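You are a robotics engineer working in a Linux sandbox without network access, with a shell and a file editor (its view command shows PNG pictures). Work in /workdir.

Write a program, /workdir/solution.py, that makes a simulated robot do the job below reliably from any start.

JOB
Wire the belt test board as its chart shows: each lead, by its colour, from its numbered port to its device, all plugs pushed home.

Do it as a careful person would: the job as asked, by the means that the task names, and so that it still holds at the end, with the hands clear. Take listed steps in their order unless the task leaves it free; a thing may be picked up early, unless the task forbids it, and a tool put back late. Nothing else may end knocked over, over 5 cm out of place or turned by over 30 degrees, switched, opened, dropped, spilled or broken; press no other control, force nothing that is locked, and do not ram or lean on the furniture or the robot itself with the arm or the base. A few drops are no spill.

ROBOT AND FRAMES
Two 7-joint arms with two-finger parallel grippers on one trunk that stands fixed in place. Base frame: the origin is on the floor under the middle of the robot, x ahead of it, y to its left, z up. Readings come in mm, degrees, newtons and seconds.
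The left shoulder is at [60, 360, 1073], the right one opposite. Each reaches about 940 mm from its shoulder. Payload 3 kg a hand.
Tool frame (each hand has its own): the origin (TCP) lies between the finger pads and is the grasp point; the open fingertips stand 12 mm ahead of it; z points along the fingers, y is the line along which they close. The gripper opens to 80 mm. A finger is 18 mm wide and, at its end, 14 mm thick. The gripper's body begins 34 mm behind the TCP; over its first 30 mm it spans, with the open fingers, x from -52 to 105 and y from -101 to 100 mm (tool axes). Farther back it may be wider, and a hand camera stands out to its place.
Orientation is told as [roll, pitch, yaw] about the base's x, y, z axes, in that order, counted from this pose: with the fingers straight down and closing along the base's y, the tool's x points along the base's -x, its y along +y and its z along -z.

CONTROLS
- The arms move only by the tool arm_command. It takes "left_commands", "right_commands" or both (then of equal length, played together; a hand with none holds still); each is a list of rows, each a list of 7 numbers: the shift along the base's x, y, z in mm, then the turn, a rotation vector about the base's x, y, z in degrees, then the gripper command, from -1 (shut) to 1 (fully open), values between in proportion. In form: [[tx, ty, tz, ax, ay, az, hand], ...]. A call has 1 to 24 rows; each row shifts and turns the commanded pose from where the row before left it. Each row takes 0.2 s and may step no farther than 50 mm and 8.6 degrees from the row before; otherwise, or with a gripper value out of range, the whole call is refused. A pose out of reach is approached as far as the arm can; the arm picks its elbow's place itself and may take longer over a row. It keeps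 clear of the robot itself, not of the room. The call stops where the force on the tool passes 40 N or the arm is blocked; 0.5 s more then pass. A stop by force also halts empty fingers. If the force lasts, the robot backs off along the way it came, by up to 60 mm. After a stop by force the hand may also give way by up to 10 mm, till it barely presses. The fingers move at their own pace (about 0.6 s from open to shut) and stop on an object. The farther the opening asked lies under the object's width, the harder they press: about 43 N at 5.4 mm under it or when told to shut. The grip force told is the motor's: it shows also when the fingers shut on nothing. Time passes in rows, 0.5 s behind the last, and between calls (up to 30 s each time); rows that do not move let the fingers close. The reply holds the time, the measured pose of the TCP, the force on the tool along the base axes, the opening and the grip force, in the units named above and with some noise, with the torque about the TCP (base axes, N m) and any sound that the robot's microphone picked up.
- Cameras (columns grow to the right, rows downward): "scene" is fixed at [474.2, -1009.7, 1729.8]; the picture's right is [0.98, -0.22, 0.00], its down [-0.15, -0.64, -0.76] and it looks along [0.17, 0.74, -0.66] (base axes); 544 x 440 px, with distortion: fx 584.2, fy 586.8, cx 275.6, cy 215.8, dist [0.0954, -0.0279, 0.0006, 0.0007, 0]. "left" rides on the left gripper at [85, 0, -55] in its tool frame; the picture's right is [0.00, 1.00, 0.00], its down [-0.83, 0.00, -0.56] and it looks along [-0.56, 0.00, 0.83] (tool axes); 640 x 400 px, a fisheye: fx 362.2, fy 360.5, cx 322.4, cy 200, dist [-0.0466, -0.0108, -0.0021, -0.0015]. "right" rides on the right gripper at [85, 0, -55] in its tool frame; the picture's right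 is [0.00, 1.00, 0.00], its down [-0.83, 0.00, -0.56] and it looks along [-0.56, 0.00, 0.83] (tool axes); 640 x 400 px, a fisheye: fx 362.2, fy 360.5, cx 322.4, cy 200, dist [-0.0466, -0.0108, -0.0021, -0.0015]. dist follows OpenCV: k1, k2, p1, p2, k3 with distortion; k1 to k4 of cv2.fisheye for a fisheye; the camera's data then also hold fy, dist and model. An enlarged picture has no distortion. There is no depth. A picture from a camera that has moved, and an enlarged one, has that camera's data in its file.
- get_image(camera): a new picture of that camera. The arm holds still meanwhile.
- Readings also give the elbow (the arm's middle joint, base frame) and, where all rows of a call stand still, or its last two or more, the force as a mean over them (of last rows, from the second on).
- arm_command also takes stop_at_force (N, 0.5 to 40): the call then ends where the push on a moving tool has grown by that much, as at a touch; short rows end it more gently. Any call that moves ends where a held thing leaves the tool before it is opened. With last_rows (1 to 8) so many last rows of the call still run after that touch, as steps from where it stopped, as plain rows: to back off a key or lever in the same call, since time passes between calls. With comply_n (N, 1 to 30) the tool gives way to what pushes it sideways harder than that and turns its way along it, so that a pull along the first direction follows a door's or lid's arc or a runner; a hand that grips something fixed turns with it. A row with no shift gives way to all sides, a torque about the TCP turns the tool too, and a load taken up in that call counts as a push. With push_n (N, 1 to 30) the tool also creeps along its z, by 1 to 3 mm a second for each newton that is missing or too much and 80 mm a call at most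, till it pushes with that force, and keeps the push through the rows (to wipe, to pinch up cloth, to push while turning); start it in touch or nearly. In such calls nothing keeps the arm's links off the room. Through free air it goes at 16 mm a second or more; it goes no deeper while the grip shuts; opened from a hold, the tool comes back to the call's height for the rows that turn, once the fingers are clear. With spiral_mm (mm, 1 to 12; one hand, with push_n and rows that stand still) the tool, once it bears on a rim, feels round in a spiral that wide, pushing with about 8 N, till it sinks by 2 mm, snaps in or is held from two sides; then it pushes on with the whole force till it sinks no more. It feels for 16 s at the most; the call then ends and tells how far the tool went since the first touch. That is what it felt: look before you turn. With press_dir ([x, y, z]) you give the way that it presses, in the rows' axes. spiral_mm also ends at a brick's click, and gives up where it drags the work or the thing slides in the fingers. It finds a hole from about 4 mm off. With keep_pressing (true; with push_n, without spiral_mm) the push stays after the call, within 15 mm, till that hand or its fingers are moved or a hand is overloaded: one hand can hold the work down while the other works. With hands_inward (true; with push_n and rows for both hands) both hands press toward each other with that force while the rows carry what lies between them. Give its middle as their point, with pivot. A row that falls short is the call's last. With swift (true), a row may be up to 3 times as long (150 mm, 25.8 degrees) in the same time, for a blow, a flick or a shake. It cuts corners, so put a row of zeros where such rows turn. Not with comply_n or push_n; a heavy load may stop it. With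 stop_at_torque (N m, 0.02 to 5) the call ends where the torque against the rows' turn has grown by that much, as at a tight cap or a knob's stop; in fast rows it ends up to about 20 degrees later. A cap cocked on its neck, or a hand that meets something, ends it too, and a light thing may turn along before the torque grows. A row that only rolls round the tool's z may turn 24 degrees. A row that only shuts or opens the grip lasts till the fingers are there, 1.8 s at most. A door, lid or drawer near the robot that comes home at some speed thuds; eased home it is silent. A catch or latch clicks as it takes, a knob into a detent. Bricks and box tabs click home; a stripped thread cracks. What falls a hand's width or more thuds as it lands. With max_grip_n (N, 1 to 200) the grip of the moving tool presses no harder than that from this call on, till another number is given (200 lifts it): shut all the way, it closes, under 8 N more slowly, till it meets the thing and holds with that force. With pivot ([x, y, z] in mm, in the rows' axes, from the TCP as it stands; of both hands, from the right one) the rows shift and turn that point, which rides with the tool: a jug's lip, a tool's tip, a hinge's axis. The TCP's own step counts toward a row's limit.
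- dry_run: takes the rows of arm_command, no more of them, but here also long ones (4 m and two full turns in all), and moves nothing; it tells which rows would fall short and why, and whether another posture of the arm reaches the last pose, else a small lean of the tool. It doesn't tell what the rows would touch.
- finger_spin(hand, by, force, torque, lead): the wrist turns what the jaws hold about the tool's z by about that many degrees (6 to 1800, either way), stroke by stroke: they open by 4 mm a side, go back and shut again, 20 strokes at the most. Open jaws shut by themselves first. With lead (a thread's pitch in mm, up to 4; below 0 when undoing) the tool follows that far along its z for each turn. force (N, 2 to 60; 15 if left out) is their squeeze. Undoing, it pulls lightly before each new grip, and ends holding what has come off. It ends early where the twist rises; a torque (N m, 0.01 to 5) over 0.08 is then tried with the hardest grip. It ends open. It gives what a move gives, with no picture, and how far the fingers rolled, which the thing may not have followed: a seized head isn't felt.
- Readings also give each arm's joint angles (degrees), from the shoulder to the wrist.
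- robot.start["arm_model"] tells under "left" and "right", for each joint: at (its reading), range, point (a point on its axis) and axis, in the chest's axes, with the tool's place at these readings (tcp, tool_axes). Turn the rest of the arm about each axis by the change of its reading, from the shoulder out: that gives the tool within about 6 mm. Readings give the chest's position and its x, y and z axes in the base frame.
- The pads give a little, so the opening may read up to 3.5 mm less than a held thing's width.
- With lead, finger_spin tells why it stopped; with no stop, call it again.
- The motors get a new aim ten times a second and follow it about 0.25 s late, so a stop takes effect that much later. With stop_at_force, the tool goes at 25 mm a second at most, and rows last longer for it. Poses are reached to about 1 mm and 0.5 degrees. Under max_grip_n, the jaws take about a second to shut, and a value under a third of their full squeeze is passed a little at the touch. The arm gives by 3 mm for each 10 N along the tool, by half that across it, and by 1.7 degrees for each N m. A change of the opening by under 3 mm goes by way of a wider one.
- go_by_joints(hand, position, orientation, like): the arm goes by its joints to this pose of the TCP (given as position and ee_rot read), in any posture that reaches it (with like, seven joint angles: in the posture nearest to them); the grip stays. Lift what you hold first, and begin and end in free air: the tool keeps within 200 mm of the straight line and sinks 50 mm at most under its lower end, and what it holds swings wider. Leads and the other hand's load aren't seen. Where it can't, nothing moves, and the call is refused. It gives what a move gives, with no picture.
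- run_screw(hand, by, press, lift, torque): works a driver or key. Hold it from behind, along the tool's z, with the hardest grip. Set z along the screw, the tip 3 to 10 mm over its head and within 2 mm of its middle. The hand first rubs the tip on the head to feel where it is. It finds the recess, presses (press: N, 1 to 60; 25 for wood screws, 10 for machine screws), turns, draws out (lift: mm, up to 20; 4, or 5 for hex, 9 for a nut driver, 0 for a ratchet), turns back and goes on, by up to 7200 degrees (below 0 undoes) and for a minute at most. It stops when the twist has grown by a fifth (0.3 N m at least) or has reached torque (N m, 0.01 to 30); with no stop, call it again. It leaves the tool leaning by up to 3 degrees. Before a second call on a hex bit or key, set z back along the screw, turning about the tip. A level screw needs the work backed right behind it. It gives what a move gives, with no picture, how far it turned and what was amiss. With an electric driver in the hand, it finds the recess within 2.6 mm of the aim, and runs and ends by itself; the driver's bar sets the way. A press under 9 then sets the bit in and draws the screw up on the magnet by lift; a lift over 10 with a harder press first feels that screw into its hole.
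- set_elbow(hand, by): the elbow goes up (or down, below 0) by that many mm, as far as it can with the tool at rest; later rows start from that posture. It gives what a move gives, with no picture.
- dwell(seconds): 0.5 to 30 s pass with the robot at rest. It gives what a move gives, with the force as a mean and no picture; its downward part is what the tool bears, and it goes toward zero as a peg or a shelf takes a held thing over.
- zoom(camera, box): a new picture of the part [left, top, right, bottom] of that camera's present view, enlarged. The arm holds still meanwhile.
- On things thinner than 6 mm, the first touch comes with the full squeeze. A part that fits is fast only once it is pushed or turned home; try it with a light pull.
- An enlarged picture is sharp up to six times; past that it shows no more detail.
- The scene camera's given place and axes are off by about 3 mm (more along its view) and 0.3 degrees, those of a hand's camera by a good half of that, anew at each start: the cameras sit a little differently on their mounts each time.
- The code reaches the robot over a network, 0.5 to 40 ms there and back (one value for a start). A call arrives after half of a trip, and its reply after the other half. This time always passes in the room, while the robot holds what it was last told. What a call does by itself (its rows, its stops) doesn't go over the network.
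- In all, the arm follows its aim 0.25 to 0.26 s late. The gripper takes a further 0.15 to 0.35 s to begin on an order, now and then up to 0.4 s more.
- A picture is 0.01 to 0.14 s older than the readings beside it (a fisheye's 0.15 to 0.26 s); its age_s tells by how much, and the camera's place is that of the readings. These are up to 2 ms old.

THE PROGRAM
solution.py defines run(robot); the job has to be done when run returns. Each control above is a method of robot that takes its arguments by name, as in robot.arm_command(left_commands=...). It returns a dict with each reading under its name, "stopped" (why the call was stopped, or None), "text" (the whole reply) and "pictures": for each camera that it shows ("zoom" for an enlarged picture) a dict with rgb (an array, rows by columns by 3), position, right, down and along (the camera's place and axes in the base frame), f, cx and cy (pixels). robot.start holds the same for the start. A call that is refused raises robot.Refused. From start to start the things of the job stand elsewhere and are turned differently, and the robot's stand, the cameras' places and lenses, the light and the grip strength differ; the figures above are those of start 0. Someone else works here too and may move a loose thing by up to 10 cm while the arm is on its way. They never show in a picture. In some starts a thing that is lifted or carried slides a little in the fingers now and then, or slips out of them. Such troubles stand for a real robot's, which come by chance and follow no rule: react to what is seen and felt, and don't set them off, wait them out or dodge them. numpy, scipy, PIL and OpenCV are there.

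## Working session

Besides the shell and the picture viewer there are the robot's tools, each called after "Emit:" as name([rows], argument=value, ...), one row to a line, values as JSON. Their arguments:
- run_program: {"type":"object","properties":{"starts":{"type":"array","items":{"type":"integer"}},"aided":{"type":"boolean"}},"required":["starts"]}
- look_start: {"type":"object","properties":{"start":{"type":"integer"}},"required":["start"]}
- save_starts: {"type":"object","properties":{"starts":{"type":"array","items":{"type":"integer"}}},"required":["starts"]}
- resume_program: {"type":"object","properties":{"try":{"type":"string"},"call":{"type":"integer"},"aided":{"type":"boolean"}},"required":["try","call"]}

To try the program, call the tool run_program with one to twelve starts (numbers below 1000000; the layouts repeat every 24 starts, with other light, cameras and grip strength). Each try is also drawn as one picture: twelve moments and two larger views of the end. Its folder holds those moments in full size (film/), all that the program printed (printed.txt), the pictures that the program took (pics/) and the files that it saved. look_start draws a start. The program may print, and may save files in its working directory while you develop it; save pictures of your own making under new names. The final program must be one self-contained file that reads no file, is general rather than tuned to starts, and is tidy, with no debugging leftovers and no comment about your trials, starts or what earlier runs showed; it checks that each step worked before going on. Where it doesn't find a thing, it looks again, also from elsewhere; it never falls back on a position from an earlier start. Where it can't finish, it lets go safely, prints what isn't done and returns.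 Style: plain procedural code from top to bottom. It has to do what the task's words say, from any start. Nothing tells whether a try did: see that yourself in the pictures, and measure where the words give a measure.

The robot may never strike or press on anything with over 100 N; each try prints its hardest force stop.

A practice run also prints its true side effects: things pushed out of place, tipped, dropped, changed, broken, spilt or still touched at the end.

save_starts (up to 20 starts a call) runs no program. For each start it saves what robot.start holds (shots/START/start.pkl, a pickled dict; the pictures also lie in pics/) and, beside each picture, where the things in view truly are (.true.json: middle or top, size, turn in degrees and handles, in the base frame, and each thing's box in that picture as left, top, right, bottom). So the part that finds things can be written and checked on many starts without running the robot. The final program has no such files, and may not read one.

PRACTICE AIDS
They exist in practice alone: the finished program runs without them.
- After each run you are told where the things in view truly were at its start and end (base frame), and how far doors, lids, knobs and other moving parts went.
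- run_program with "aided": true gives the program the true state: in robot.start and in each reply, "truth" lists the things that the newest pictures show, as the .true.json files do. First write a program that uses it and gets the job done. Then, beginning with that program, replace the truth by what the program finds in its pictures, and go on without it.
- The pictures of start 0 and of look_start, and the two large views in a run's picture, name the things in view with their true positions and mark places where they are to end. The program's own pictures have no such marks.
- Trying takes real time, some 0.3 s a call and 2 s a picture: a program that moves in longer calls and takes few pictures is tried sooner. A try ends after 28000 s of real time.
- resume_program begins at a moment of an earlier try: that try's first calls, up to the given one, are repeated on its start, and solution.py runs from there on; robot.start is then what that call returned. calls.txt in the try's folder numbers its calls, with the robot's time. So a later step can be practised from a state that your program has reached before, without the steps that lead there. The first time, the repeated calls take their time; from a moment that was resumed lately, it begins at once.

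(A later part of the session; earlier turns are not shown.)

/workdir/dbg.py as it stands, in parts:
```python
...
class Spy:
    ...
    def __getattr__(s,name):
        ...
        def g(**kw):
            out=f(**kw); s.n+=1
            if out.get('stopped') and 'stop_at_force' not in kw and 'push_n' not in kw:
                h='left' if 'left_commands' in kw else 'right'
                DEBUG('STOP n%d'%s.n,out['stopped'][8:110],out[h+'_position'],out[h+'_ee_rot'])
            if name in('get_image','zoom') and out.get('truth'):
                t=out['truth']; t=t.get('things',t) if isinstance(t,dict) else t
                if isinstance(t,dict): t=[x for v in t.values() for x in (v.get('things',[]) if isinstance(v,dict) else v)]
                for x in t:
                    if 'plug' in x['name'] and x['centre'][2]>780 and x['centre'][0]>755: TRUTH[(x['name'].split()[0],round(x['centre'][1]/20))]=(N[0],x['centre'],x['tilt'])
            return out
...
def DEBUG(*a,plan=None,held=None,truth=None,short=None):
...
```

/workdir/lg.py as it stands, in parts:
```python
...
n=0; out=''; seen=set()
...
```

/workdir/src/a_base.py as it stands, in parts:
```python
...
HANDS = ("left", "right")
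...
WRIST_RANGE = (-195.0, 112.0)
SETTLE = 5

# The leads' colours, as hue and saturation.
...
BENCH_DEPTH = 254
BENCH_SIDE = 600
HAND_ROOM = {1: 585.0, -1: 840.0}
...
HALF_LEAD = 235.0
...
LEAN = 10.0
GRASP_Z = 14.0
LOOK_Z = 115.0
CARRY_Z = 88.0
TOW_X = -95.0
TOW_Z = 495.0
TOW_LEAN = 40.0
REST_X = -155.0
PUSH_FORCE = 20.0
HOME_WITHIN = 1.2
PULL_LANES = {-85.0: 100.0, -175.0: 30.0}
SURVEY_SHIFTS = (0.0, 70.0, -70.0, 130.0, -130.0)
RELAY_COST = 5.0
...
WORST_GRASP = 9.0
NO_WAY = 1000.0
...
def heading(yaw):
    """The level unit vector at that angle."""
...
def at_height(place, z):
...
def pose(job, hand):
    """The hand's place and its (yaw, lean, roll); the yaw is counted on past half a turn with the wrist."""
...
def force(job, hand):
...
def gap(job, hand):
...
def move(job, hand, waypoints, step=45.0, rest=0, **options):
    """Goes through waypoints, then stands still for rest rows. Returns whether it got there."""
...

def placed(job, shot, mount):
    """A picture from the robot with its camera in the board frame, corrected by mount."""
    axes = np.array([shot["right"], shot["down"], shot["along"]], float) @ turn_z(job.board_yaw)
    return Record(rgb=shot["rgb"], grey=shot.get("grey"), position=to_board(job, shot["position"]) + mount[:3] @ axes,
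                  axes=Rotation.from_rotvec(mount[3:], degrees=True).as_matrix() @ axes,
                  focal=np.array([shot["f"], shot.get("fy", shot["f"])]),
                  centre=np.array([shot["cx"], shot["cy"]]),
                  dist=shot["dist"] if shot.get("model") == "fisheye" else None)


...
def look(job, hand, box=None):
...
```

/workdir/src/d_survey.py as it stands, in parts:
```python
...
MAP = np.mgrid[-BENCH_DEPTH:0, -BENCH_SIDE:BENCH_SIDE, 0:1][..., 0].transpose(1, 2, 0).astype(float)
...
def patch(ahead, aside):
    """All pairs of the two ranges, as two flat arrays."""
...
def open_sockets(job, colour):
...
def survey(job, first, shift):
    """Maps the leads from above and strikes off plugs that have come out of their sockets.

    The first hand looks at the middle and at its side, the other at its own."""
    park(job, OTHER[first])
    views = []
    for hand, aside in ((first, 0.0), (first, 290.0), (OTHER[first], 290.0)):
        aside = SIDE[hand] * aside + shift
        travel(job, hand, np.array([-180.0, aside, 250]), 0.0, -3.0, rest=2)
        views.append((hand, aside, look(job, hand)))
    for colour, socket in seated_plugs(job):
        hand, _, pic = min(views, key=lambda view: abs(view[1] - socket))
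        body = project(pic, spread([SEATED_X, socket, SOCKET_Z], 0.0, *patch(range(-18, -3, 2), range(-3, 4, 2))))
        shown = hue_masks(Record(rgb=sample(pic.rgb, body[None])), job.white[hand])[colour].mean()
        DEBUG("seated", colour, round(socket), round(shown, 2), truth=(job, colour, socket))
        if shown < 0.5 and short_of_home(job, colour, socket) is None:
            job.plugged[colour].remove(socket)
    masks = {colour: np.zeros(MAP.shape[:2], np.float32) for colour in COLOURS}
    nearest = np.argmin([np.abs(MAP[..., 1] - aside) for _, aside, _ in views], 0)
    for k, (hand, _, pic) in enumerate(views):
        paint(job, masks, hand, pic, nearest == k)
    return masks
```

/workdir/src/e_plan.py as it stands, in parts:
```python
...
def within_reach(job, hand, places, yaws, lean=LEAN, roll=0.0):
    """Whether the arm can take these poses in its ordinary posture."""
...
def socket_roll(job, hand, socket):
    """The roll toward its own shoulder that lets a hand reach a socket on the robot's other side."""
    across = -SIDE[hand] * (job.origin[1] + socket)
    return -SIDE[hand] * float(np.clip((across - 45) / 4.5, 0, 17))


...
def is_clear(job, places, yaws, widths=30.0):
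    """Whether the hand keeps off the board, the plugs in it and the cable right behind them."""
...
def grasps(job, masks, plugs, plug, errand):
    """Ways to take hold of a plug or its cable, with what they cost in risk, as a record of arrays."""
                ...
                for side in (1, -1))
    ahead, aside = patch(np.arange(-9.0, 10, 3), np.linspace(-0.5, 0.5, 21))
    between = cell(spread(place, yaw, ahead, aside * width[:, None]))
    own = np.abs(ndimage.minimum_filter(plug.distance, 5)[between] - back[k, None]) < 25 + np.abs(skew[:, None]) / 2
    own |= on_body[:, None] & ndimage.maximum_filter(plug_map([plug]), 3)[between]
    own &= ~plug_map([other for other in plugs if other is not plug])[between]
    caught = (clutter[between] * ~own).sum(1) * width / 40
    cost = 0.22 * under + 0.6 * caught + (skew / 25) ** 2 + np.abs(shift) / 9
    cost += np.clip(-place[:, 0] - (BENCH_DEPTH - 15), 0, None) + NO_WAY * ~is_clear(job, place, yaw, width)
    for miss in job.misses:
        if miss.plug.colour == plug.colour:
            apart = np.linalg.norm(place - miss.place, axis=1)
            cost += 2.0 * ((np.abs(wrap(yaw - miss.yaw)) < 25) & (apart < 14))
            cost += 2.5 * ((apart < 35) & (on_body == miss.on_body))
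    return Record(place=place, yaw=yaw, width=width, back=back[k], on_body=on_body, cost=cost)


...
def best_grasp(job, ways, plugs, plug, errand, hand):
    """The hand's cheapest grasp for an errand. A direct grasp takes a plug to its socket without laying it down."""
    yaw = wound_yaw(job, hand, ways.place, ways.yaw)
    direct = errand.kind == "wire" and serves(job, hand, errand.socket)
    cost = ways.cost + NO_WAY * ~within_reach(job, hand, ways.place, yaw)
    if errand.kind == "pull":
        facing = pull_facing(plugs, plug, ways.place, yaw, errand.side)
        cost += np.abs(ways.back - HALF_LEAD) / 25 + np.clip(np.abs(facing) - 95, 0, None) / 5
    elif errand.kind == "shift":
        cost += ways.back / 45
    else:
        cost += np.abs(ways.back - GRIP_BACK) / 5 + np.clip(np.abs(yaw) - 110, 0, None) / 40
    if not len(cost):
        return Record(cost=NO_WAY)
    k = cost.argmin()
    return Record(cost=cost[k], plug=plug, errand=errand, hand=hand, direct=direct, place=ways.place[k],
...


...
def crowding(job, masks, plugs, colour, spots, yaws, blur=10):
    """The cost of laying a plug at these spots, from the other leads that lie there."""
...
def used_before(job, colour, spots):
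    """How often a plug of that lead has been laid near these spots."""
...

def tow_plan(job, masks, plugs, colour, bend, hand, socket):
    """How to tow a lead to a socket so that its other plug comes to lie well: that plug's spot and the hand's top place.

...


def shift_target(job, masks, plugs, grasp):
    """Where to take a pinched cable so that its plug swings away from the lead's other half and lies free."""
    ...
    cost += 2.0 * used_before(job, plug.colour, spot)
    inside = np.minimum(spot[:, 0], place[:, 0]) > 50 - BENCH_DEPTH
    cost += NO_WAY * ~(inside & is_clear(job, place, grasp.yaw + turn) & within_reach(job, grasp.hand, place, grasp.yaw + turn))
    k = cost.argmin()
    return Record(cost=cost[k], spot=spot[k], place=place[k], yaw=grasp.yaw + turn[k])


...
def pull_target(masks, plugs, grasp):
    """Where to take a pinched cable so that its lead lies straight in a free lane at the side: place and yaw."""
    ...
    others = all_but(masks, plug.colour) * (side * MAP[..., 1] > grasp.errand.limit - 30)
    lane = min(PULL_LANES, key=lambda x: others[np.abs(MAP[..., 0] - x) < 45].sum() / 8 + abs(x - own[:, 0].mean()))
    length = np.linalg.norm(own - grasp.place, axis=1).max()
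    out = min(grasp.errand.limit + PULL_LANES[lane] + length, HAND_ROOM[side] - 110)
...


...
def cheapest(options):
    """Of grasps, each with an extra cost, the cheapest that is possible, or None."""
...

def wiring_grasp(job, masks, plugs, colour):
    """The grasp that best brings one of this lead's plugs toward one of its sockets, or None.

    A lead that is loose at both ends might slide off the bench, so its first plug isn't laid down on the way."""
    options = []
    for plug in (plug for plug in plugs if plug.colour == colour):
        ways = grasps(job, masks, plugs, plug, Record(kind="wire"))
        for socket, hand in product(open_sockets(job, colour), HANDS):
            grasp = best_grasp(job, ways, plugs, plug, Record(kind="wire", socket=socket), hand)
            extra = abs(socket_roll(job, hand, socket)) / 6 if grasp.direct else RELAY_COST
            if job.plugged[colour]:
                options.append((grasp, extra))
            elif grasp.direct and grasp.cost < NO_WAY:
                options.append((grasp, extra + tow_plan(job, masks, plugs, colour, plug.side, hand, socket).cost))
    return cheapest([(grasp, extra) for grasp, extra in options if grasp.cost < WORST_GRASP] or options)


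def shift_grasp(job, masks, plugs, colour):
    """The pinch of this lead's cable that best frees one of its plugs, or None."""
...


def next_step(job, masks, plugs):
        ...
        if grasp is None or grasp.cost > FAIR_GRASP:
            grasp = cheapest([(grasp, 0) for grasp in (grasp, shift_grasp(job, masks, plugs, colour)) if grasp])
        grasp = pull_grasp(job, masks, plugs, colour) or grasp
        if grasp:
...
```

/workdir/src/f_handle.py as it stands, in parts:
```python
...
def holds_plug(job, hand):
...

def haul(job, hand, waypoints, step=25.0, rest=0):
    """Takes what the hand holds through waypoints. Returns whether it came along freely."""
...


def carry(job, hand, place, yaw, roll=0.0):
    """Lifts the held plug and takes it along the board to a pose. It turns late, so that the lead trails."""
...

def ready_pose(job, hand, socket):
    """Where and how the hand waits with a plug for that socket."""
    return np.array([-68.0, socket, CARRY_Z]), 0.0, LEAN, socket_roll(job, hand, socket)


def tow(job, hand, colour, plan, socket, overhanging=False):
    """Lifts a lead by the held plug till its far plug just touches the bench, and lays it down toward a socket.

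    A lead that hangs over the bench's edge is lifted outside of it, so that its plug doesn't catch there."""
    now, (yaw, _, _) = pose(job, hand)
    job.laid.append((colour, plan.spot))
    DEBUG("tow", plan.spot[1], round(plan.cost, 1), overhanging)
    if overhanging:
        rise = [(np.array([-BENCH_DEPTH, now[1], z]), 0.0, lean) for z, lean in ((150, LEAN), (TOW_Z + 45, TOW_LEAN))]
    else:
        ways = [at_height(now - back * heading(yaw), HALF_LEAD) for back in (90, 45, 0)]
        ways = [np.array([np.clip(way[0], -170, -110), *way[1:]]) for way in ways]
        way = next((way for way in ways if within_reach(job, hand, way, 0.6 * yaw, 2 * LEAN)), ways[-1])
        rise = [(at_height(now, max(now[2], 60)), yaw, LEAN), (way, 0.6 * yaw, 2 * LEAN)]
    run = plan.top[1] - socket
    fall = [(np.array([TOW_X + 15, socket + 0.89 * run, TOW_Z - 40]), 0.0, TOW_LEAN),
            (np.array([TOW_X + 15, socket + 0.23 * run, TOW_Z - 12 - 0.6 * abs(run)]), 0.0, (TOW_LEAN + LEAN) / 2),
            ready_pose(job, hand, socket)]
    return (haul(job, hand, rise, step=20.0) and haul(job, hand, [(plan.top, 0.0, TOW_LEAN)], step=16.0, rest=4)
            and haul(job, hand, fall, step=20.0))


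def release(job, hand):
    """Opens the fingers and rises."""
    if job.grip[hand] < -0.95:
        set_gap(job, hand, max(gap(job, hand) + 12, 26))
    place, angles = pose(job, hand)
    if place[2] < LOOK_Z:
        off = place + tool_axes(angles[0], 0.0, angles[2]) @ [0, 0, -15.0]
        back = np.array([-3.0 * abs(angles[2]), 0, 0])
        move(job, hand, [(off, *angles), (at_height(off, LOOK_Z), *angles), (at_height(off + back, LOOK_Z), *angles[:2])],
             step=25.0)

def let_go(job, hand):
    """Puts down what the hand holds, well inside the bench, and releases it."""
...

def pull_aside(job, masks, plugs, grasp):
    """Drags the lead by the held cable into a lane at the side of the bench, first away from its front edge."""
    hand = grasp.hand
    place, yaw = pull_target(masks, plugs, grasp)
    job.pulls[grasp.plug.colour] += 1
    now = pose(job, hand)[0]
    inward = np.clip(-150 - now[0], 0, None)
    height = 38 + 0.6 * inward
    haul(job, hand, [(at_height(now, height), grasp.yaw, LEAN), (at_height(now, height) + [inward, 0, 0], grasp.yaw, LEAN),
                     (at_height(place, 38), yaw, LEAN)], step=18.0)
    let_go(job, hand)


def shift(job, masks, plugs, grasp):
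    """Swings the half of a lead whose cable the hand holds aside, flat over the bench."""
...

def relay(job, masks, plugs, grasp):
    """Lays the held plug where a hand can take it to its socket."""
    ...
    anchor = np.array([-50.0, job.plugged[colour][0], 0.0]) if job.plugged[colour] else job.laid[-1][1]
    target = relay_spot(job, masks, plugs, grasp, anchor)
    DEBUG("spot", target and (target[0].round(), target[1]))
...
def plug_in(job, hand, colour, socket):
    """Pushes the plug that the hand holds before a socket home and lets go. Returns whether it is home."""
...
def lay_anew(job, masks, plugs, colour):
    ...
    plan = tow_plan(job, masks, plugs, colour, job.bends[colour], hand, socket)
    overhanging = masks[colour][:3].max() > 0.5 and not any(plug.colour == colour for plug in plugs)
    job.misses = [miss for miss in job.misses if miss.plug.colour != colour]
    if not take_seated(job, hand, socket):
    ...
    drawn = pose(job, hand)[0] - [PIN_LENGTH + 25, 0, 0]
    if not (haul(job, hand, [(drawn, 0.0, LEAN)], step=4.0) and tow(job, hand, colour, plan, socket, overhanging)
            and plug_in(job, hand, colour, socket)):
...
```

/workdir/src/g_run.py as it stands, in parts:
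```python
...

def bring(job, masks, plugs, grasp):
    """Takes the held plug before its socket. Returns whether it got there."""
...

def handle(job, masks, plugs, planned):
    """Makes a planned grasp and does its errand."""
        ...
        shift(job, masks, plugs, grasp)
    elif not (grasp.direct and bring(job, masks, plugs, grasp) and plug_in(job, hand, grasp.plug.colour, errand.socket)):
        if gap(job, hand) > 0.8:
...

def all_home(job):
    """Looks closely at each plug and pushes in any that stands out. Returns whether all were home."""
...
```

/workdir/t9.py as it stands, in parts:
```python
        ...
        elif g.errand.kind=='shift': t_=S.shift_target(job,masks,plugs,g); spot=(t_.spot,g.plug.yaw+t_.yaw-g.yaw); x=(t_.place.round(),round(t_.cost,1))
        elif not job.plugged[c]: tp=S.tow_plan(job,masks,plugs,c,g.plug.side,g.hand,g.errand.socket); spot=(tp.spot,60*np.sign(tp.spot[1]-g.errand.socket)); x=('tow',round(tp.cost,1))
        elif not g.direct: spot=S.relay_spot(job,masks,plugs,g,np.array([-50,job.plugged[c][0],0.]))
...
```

```bash
cd /workdir; rm -rf src_v4; cp -r src src_v4; python3 - <<'E'
def sub(f,a,b):
    p='/workdir/src/'+f; s=open(p).read()
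    assert s.count(a)==1,(f,a,s.count(a))
    open(p,'w').write(s.replace(a,b))
def between(f,a,b,new):
    p='/workdir/src/'+f; s=open(p).read()
    i=s.index(a); j=s.index(b,i+1)
    open(p,'w').write(s[:i]+new+s[j:])
sub('a_base.py','SETTLE = 5\n','POSTURE = (0.0, 7.0, 5.0, 121.0, 0.0, 54.0)\nSETTLE = 5\n')
sub('a_base.py','CARRY_Z = 88.0\n','CARRY_Z = 88.0\nDRAG_Z = 32.0\n')
sub('a_base.py','PUSH_FORCE = 20.0\n','PUSH_FORCE = 20.0\nSNAG_FORCE = 4.0\n')
sub('a_base.py','{-85.0: 100.0, -175.0: 30.0}','{-55.0: 100.0, -145.0: 30.0}')
sub('a_base.py','''def placed(job, shot, mount):''','''def unwind(job, hand):
    """Puts the arm back into its ordinary posture where the shoulder has drifted, which swings the elbow out."""
    joints = job.reading[hand + "_joint angles"]
    if abs(joints[2]) > 55:
        try:
            job.reading = job.robot.go_by_joints(hand=hand, position=list(job.reading[hand + "_position"]),
                                                 orientation=list(job.reading[hand + "_ee_rot"]),
                                                 like=[*POSTURE, joints[6]])
            DEBUG("unwind", hand, joints, job.reading[hand + "_joint angles"], job.reading["stopped"])
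        except job.robot.Refused as refusal:
            print("The arm keeps its posture:", refusal)


def placed(job, shot, mount):''')
sub('d_survey.py','''        views.append((hand, aside, look(job, hand)))
''','''        views.append((hand, aside, look(job, hand)))
        unwind(job, hand)
''')
sub('e_plan.py','np.clip((across - 45) / 4.5, 0, 17)','np.clip((across - 45) / 4.5, 0, 12)')
sub('e_plan.py','''    cost += np.clip(-place[:, 0] - (BENCH_DEPTH - 15), 0, None) + NO_WAY * ~is_clear(job, place, yaw, width)
''','''    cost += np.clip(-place[:, 0] - (BENCH_DEPTH - 15), 0, None) / np.where(on_body, 1, 12)
    cost += NO_WAY * ~is_clear(job, place, yaw, width)
''')
sub('e_plan.py','''        cost += np.abs(ways.back - HALF_LEAD) / 25 + np.clip(np.abs(facing) - 95, 0, None) / 5
''','''        cost += np.abs(ways.back - HALF_LEAD) / 30 + np.clip(np.abs(facing) - 95, 0, None) / 5
        cost += np.abs(facing - ways.skew) / 30
''')
sub('e_plan.py','return Record(place=place, yaw=yaw, width=width,','return Record(place=place, yaw=yaw, skew=skew, width=width,')
between('e_plan.py','def tow_plan(','def shift_target(','''def ready_pose(job, hand, socket):
    """Where and how the hand waits with a plug for that socket."""
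    return np.array([-68.0, socket, CARRY_Z]), 0.0, LEAN, socket_roll(job, hand, socket)


def anchor_of(job, plugs, plug, socket):
    """The place at which the lead's other half stays while this plug goes to a socket; None if it needs a tow."""
    if job.plugged[plug.colour]:
        return np.array([-50.0, job.plugged[plug.colour][0], 0.0])
    for other in plugs:
        if (other.colour == plug.colour and abs(other.place[1] - plug.place[1]) > 200
                and abs(plug.place[1] - socket) < 170 and 230 < abs(other.place[1] - socket) < 410):
            return other.place
    return None


def tow_plan(job, masks, plugs, colour, bend, hand, socket):
    """How to tow a lead to a socket so that its other plug comes to lie well.

    It names that plug's spot, the hand's top place, and the place before the bench where the lead comes free
    if it hangs over an edge. The lead folds most readily to the side to which it bends of itself."""
    span, side = patch(np.arange(220.0, 411, 10), [1, -1])
    spot = np.stack([np.full_like(span, REST_X), socket + side * span, np.full_like(span, GRASP_Z)], -1)
    top = np.stack([np.full_like(span, TOW_X), socket + side * (1.17 * span), np.full_like(span, TOW_Z)], -1)
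    cost = np.clip(330 - span, 0, None) / 25 + np.abs(span - 340) / 80 + 2.0 * (side != bend)
    cost += 0.6 * crowding(job, masks, plugs, colour, spot, 60.0 * side, 22) + 2.0 * used_before(job, colour, spot)
    cost += NO_WAY * ~(within_reach(job, hand, top, 0.0, TOW_LEAN) & (side * top[:, 1] < HAND_ROOM[1] - 110)
                       & within_reach(job, hand, *ready_pose(job, hand, socket)))
    k = cost.argmin()
    own = np.vstack([MAP[masks[colour] > 0.5], [0.0, socket, 0.0]])
    inside = np.minimum(own[:, 0] + BENCH_DEPTH, own[:, 1] + BENCH_SIDE)
    outside = np.array([-BENCH_DEPTH - 60.0, np.clip(own[inside.argmin(), 1], 15 - BENCH_SIDE, HAND_ROOM[1] - 130), 130])
    missing = sum(plug.colour == colour for plug in plugs) < len(open_sockets(job, colour))
    return Record(cost=cost[k], spot=spot[k], top=top[k], outside=outside, overhanging=missing and inside.min() < 3)


''')
sub('e_plan.py','''    inside = np.minimum(spot[:, 0], place[:, 0]) > 50 - BENCH_DEPTH
    cost += NO_WAY * ~(inside & is_clear(job, place, grasp.yaw + turn) & within_reach(job, grasp.hand, place, grasp.yaw + turn))
''','''    good = (np.minimum(spot[:, 0], place[:, 0]) > 45 - BENCH_DEPTH) & (spot[:, 0] < -25)
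    good &= (np.abs(spot[:, 1]) < BENCH_SIDE - 45) & is_clear(job, place, grasp.yaw + turn)
    cost += NO_WAY * ~(good & within_reach(job, grasp.hand, place, grasp.yaw + turn))
''')
between('e_plan.py','def wiring_grasp(','def shift_grasp(','''def wiring_grasp(job, masks, plugs, colour):
    """The grasp that best brings one of this lead's plugs toward one of its sockets, or None.

    A lead that is loose at both ends might slide off the bench, so it is seldom laid down on the way."""
    options = []
    for plug in (plug for plug in plugs if plug.colour == colour):
        ways = grasps(job, masks, plugs, plug, Record(kind="wire"))
        for socket, hand in product(open_sockets(job, colour), HANDS):
            grasp = best_grasp(job, ways, plugs, plug, Record(kind="wire", socket=socket), hand)
            extra = abs(socket_roll(job, hand, socket)) / 6 if grasp.direct else RELAY_COST
            if grasp.cost < NO_WAY and anchor_of(job, plugs, plug, socket) is None:
                extra += tow_plan(job, masks, plugs, colour, plug.side, hand, socket).cost + (3 if grasp.direct else 15)
            options.append((grasp, extra))
    return cheapest([(grasp, extra) for grasp, extra in options if grasp.cost < WORST_GRASP]) or cheapest(options)


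''')
sub('e_plan.py','''            grasp = cheapest([(grasp, 0) for grasp in (grasp, shift_grasp(job, masks, plugs, colour)) if grasp])
''','''            options = [(grasp, 0), (shift_grasp(job, masks, plugs, colour), 2 * sum(own == colour for own, _ in job.laid))]
            grasp = cheapest([option for option in options if option[0]])
''')
between('f_handle.py','def haul(','def carry(','''def haul(job, hand, waypoints, step=25.0, **options):
    """Takes what the hand holds through waypoints. Returns whether it came along freely."""
    held = gap(job, hand)
    arrived = move(job, hand, waypoints, step=step, **options)
    DEBUG("carry", arrived, job.reading["stopped"], gap(job, hand), force(job, hand).round(1))
    return arrived and gap(job, hand) > max(0.5 * held, 0.8) and np.linalg.norm(force(job, hand)) < 8


''')
between('f_handle.py','def ready_pose(','def release(','''def tow(job, hand, colour, plan, socket):
    """Lifts a lead by the held plug till its far plug just touches the bench, and lays it down toward a socket.

    A lead that hangs over an edge, or catches as it rises, is lifted in the open before the bench."""
    now, (yaw, _, _) = pose(job, hand)
    job.laid.append((colour, plan.spot))
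    DEBUG("tow", round(plan.spot[1]), round(plan.cost, 1), plan.overhanging)
    ways = [at_height(now - back * heading(yaw), HALF_LEAD) for back in (90, 45, 0)]
    ways = [np.array([np.clip(way[0], -170, -110), *way[1:]]) for way in ways]
    way = next((way for way in ways if within_reach(job, hand, way, 0.6 * yaw, 2 * LEAN)), ways[-1])
    top = (plan.top, 0.0, TOW_LEAN)
    guarded = dict(step=16.0, rest=3, stop_at_force=SNAG_FORCE)
    rise = [(at_height(now, max(now[2], 60)), yaw, LEAN)] + [(way, 0.6 * yaw, 2 * LEAN)] * (not plan.overhanging)
    lifted = haul(job, hand, rise, step=20.0) and not plan.overhanging and haul(job, hand, [top], **guarded)
    if not lifted and holds_plug(job, hand):
        DEBUG("outside", plan.outside.round(), pose(job, hand)[0].round())
        around = [(plan.outside, 0.0, LEAN), (at_height(plan.outside, TOW_Z + 45), 0.0, TOW_LEAN), top]
        lifted = haul(job, hand, around, **guarded)
    run = plan.top[1] - socket
    fall = [(np.array([TOW_X + 15, socket + 0.89 * run, TOW_Z - 40]), 0.0, TOW_LEAN),
            (np.array([TOW_X + 15, socket + 0.23 * run, TOW_Z - 12 - 0.6 * abs(run)]), 0.0, (TOW_LEAN + LEAN) / 2),
            ready_pose(job, hand, socket)]
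    return lifted and haul(job, hand, fall, step=20.0)


''')
between('f_handle.py','def pull_aside(','def shift(','''def pull_aside(job, masks, plugs, grasp):
    """Drags the lead by the held cable into a lane at the side of the bench, first away from its front edge.

    The hand stays low, since a lifted lead twists and rolls its plugs aside."""
    place, yaw = pull_target(masks, plugs, grasp)
    job.pulls[grasp.plug.colour] += 1
    up = at_height(grasp.place, DRAG_Z)
    inward = np.clip(min(PULL_LANES) - up[0], 0, None) * np.array([1.0, grasp.errand.side, 0])
    haul(job, grasp.hand, [(up, grasp.yaw, LEAN), (up + inward, grasp.yaw, LEAN), (at_height(place, DRAG_Z), yaw, LEAN)],
         step=15.0)
    let_go(job, grasp.hand)


''')
between('f_handle.py','def relay(','    target = relay_spot','''def relay(job, masks, plugs, grasp, anchor):
    """Lays the held plug where a hand can take it to its socket."""
    hand, colour = grasp.hand, grasp.plug.colour
''')
sub('f_handle.py','''    overhanging = masks[colour][:3].max() > 0.5 and not any(plug.colour == colour for plug in plugs)
''','')
sub('f_handle.py','tow(job, hand, colour, plan, socket, overhanging)','tow(job, hand, colour, plan, socket)')
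between('g_run.py','def bring(','def handle(','''def deliver(job, masks, plugs, grasp):
    """Takes the held plug to its socket and plugs it in, or else lays it down for a better grasp."""
    hand, plug, socket = grasp.hand, grasp.plug, grasp.errand.socket
    anchor = anchor_of(job, plugs, plug, socket)
    if anchor is None:
        job.bends[plug.colour] = plug.side
        plan = tow_plan(job, masks, plugs, plug.colour, plug.side, hand, socket)
        anchor, arrived = plan.spot, tow(job, hand, plug.colour, plan, socket)
    else:
        place, yaw, _, roll = ready_pose(job, hand, socket)
        arrived = grasp.direct and carry(job, hand, place, yaw, roll)
    if arrived and grasp.direct and plug_in(job, hand, plug.colour, socket):
        return
    if gap(job, hand) > 0.8:
        relay(job, masks, plugs, grasp, anchor)
    else:
        release(job, hand)


''')
between('g_run.py','    elif not (grasp.direct and bring','def all_home','''    else:
        deliver(job, masks, plugs, grasp)


''')
p='/workdir/dbg.py'; s=open(p).read()
s=s.replace("""            if name in('get_image','zoom')""","""            elif out.get('stopped') and 'push_n' not in kw and 'has grown' not in out['stopped'] and 'touch' not in out['stopped'] or out.get('stopped') and '40' in out['stopped']:
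                DEBUG('HARD n%d'%s.n,out['stopped'][:150])
            if name in('get_image','zoom')""")
open(p,'w').write(s)
p='/workdir/t9.py'; s=open(p).read()
s=s.replace("x=('tow',round(tp.cost,1))","x=('tow',round(tp.cost,1),tp.overhanging,tp.outside)")
open(p,'w').write(s)
E
./build.sh; python3 t9.py 024_start0/plan0{1,2} 024_start5/plan02 024_start3/plan0{1,2} 024_start7/plan01 024_start18/plan0{1,2} 024_start13/plan02 024_start0/plan11 024_start5/plan13 024_start18/plan1{1,2} 024_start2/plan1{3,9}; grep -h 'stopped in' runs/024_start0/log.txt | cut -d']' -f3 | sort | uniq -c | head -3; cat lg.py
```

```text
start0/plan01 1 b R blue>pull - c0.4 yaw -42 s1 w14 b235 at -197,-411 pull [ -55. -730.   14.] -13 3.3s
start0/plan02 1 g R green>pull - c2.5 yaw 60 s-1 w14 b235 at -237,-372 pull [-145. -619.   14.] 75 4.5s
start5/plan02 49 g R green>pull - c1.3 yaw -1 s1 w14 b235 at -248,-462 pull [ -55. -730.   14.] 14 4.2s
start3/plan01 1 b R blue>pull - c0.4 yaw -40 s1 w14 b225 at -218,-381 pull [ -55. -730.   14.] 1 3.0s
start3/plan02 1 g R green>pull - c0.6 yaw 29 s1 w14 b235 at -142,-487 pull [-145. -660.   14.] 18 2.5s
start7/plan01 -51 b R blue>pull - c3.1 yaw -9 s-1 w14 b235 at -153,-457 pull [ -55. -730.   14.] 11 3.1s
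start18/plan01 100 g R green>pull - c0.7 yaw 11 s1 w14 b235 at -105,-520 pull [ -55. -729.   14.] 21 3.0s
start18/plan02 100 b R blue>pull - c4.8 yaw 85 s1 w14 b175 at -84,-465 pull [ -33. -675.   14.] 83 3.5s
start13/plan02 0 g R green>pull - c0.5 yaw -8 s-1 w14 b245 at -238,-415 pull [-145. -663.   14.] 4 3.8s
start0/plan11 1 g R green>42 direct c4.1 yaw 147 s-1 w62 b12 at -238,-454 spot -155,-328,-60 tow 0.6 True [-314. -473.  130.] 1.1s
start5/plan13 49 g R green>42 direct c0.3 yaw 122 s-1 w23 b8 at -177,-426 spot -155,-318,-60 tow 0.6 True [-314. -585.  130.] 1.0s
start18/plan11 100 b R blue>-42 direct c0.0 yaw 92 s1 w23 b8 at -114,-502 spot -155,-382,-60 tow 2.0 False [-314. -585.  130.] 1.0s
start18/plan12 100 g R green>42 relay c0.0 yaw 109 s-1 w23 b8 at -151,-551 spot -155,-318,-60 tow 0.5 False [-314. -585.  130.] 0.9s
start2/plan13 -49 g R green>shift - c0.8 yaw 105 s1 w14 b38 at -181,-474 spot -143,-428,94 [-131. -467.   14.] 0.8 1.9s
start2/plan19 -49 b R blue>-42 direct c0.0 yaw 79 s-1 w23 b8 at -14,-532 spot -155,-382,-60 tow 0.0 False [-314. -585.  130.] 1.1s
      1 
      3  stopped in row 3 (left hand): it sank and bears again, or is held from two sides; the commanded pose is now the measured one True
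      5  stopped in row 3 (right hand): it sank and bears again, or is held from two sides; the commanded pose is now the measured one True
import sys,re
a=int(sys.argv[2]) if len(sys.argv)>2 else 0; b=int(sys.argv[3]) if len(sys.argv)>3 else 99
n=0; out=''; seen=set()
for l in open(sys.argv[1]+'/log.txt'):
    l=re.sub(r'\s+',' ',l.strip())
    if l.startswith('plan'): n=int(l.split()[1])
    if not a<=n<=b: continue
    if l.startswith('seated'):
        k=re.sub(r'[\d.]+ true \(\d+,','',l)[:32]
        if float(l.split()[3])>.5 and '[770' in l or k in seen: continue
        seen.add(k)
    if re.match(r'carry True None [\d.]+ ',l) and float(l.split()[3])>.8 or l.startswith('chart') or l.startswith('leads'): continue
    l=re.sub(r'stopped in row (\d+) \(\w+ hand\): (the force on the tool changed|it sank and bears).*?(True|False)?$',r'S \3',l); l=l.replace(' None','').replace('the push on the tool','push')
    l=re.sub(r'^closer \d+ t=\d+ real \d+ n\d+ ','~',l); l=re.sub(r'real \d+ ','',l); l=re.sub(r'^lowered (\S+) .*',r'low \1',l); l=re.sub(r'^shut (\S+) .*',r'gap \1',l); l=re.sub(r'^inspect (\w)\w* (\S+) (\S*) ?true \(\d+, \[(\d+).*',r'I\1\2:\3/\4',l); l=l.replace('array','').replace('np.float64','')
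    if l.startswith('I') and ' ;fit' in out: out=out[:out.rindex(' ;fit')]
    if l.startswith('plan') and l.endswith('none'): out+=' N'; continue
    if l.startswith('~') and l!='~none': l='~'+' '.join(l.split()[2:4])
    out+=('\n'+l[5:] if l.startswith('plan') else ' ;'+l[:150])
print(out)
```

View /workdir/v/a.png

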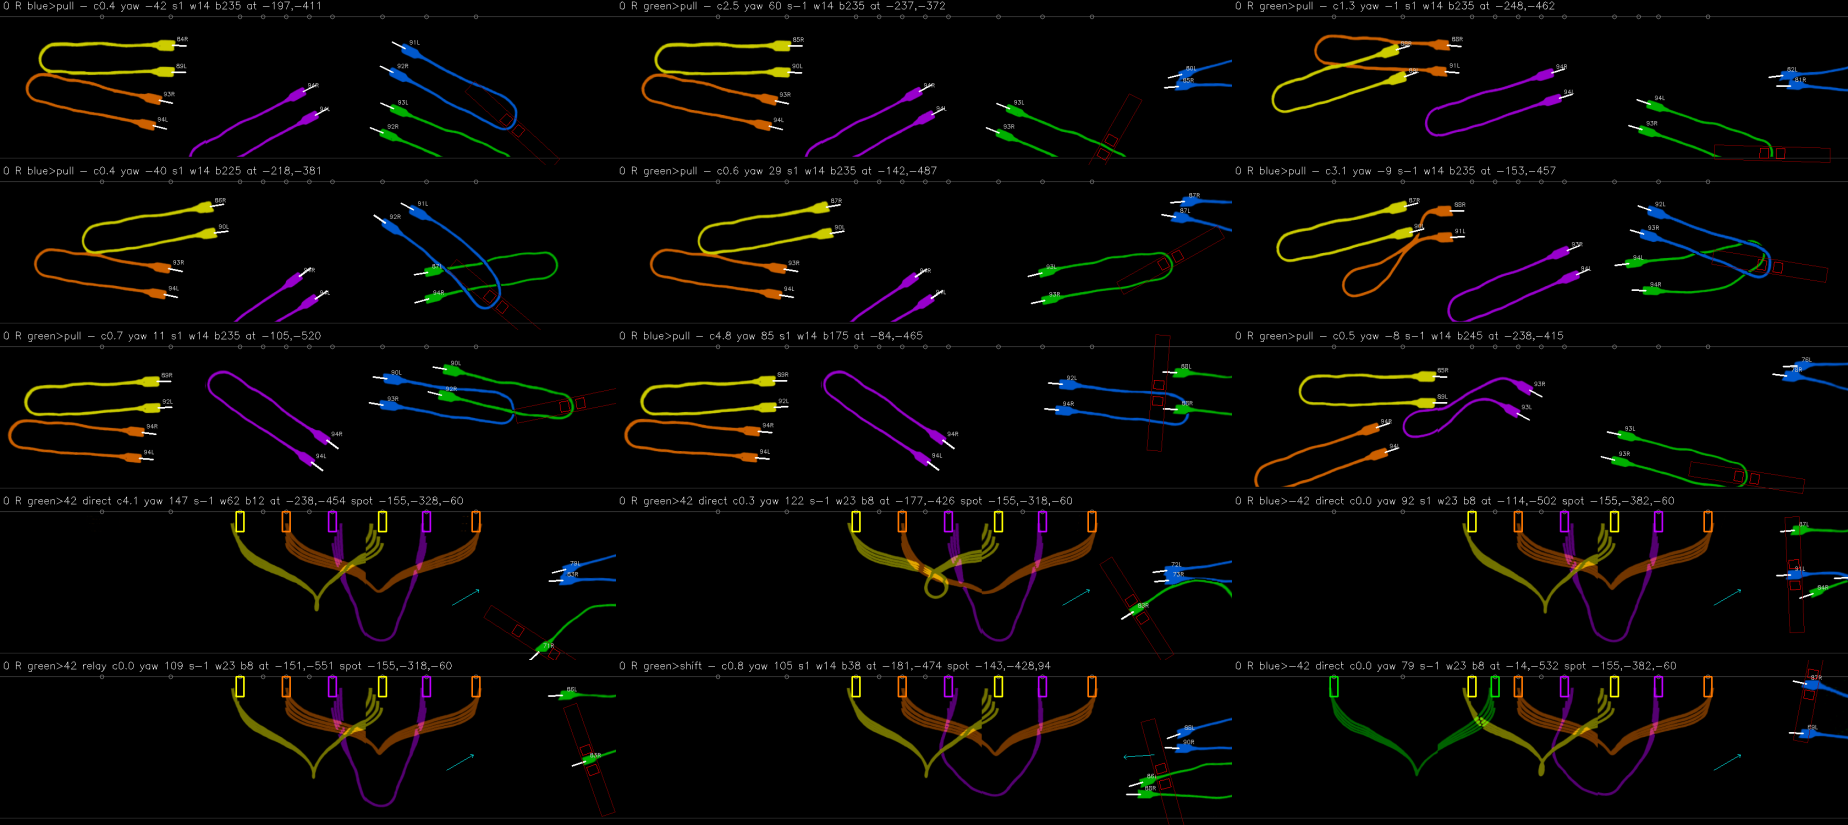

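```bash
cd /workdir; cat > ed.py <<'E'
def sub(f,a,b):
    p='/workdir/src/'+f; s=open(p).read()
    assert s.count(a)==1,(f,a,s.count(a))
    open(p,'w').write(s.replace(a,b))
def between(f,a,b,new):
    p='/workdir/src/'+f; s=open(p).read()
    i=s.index(a); j=s.index(b,i+1)
    open(p,'w').write(s[:i]+new+s[j:])
E
cat > L.sh <<'E'
#!/bin/bash
# L.sh run start [a b]
python3 /workdir/lg.py /workdir/runs/$1_start$2 $3 $4 | sed -E 's/;fit \[[^]]*\]//g; s/;push \[[^]]*\] \[[^]]*\] S/;P/g; s/;low [0-9.-]+ //g; s/; the commanded pose is now th[a-z ]*//g; s/ ;~[a-z-]+ c[0-9.]+//; s/ ;gap 1[34]\.[0-9]//; s/ +[01]\.[0-9]+ ;P True/ P/; s/ n[0-9]+ / /; s/ direct//; s/ b8 at/ at/; s/;spot \(\(\[([-0-9]+)\., ([-0-9]+)\., 14\.\]\), \(([-0-9]+)\.0\)\)/>\1,\2,\3/' | cut -c1-${W:-260}
E
chmod +x L.sh; python3 - <<'E'
from ed import *
sub('e_plan.py','''    lane = min(PULL_LANES, key=lambda x: others[np.abs(MAP[..., 0] - x) < 45].sum() / 8 + abs(x - own[:, 0].mean()))
''','''    lane = min(PULL_LANES, key=lambda x: (others * np.exp(-((MAP[..., 0] - x) / 45) ** 2)).sum() / 6
               + abs(x - own[:, 0].mean()))
''')
sub('e_plan.py','np.minimum(own[:, 0] + BENCH_DEPTH, own[:, 1] + BENCH_SIDE)','np.minimum(own[:, 0] + BENCH_DEPTH + 1, own[:, 1] + BENCH_SIDE)')
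sub('e_plan.py','inside.min() < 3)','inside.min() < 4)')
E
./mk.sh; python3 t9.py 024_start5/plan02 024_start0/plan11 024_start18/plan02 024_start10/plan10
```

```text
start5/plan02 49 g R green>pull - c1.3 yaw -1 s1 w14 b235 at -248,-462 pull [ -55. -730.   14.] 14 3.4s
start0/plan11 1 g R green>42 direct c4.1 yaw 147 s-1 w62 b12 at -238,-454 spot -155,-328,-60 tow 0.6 True [-314. -585.  130.] 0.9s
start18/plan02 100 b R blue>pull - c4.8 yaw 85 s1 w14 b175 at -84,-465 pull [-123. -605.   14.] 83 2.4s
start10/plan10 50 y L yellow>-175 relay c0.0 yaw 85 s-1 w23 b8 at -187,441 spot -172,160,90 2.0s
```

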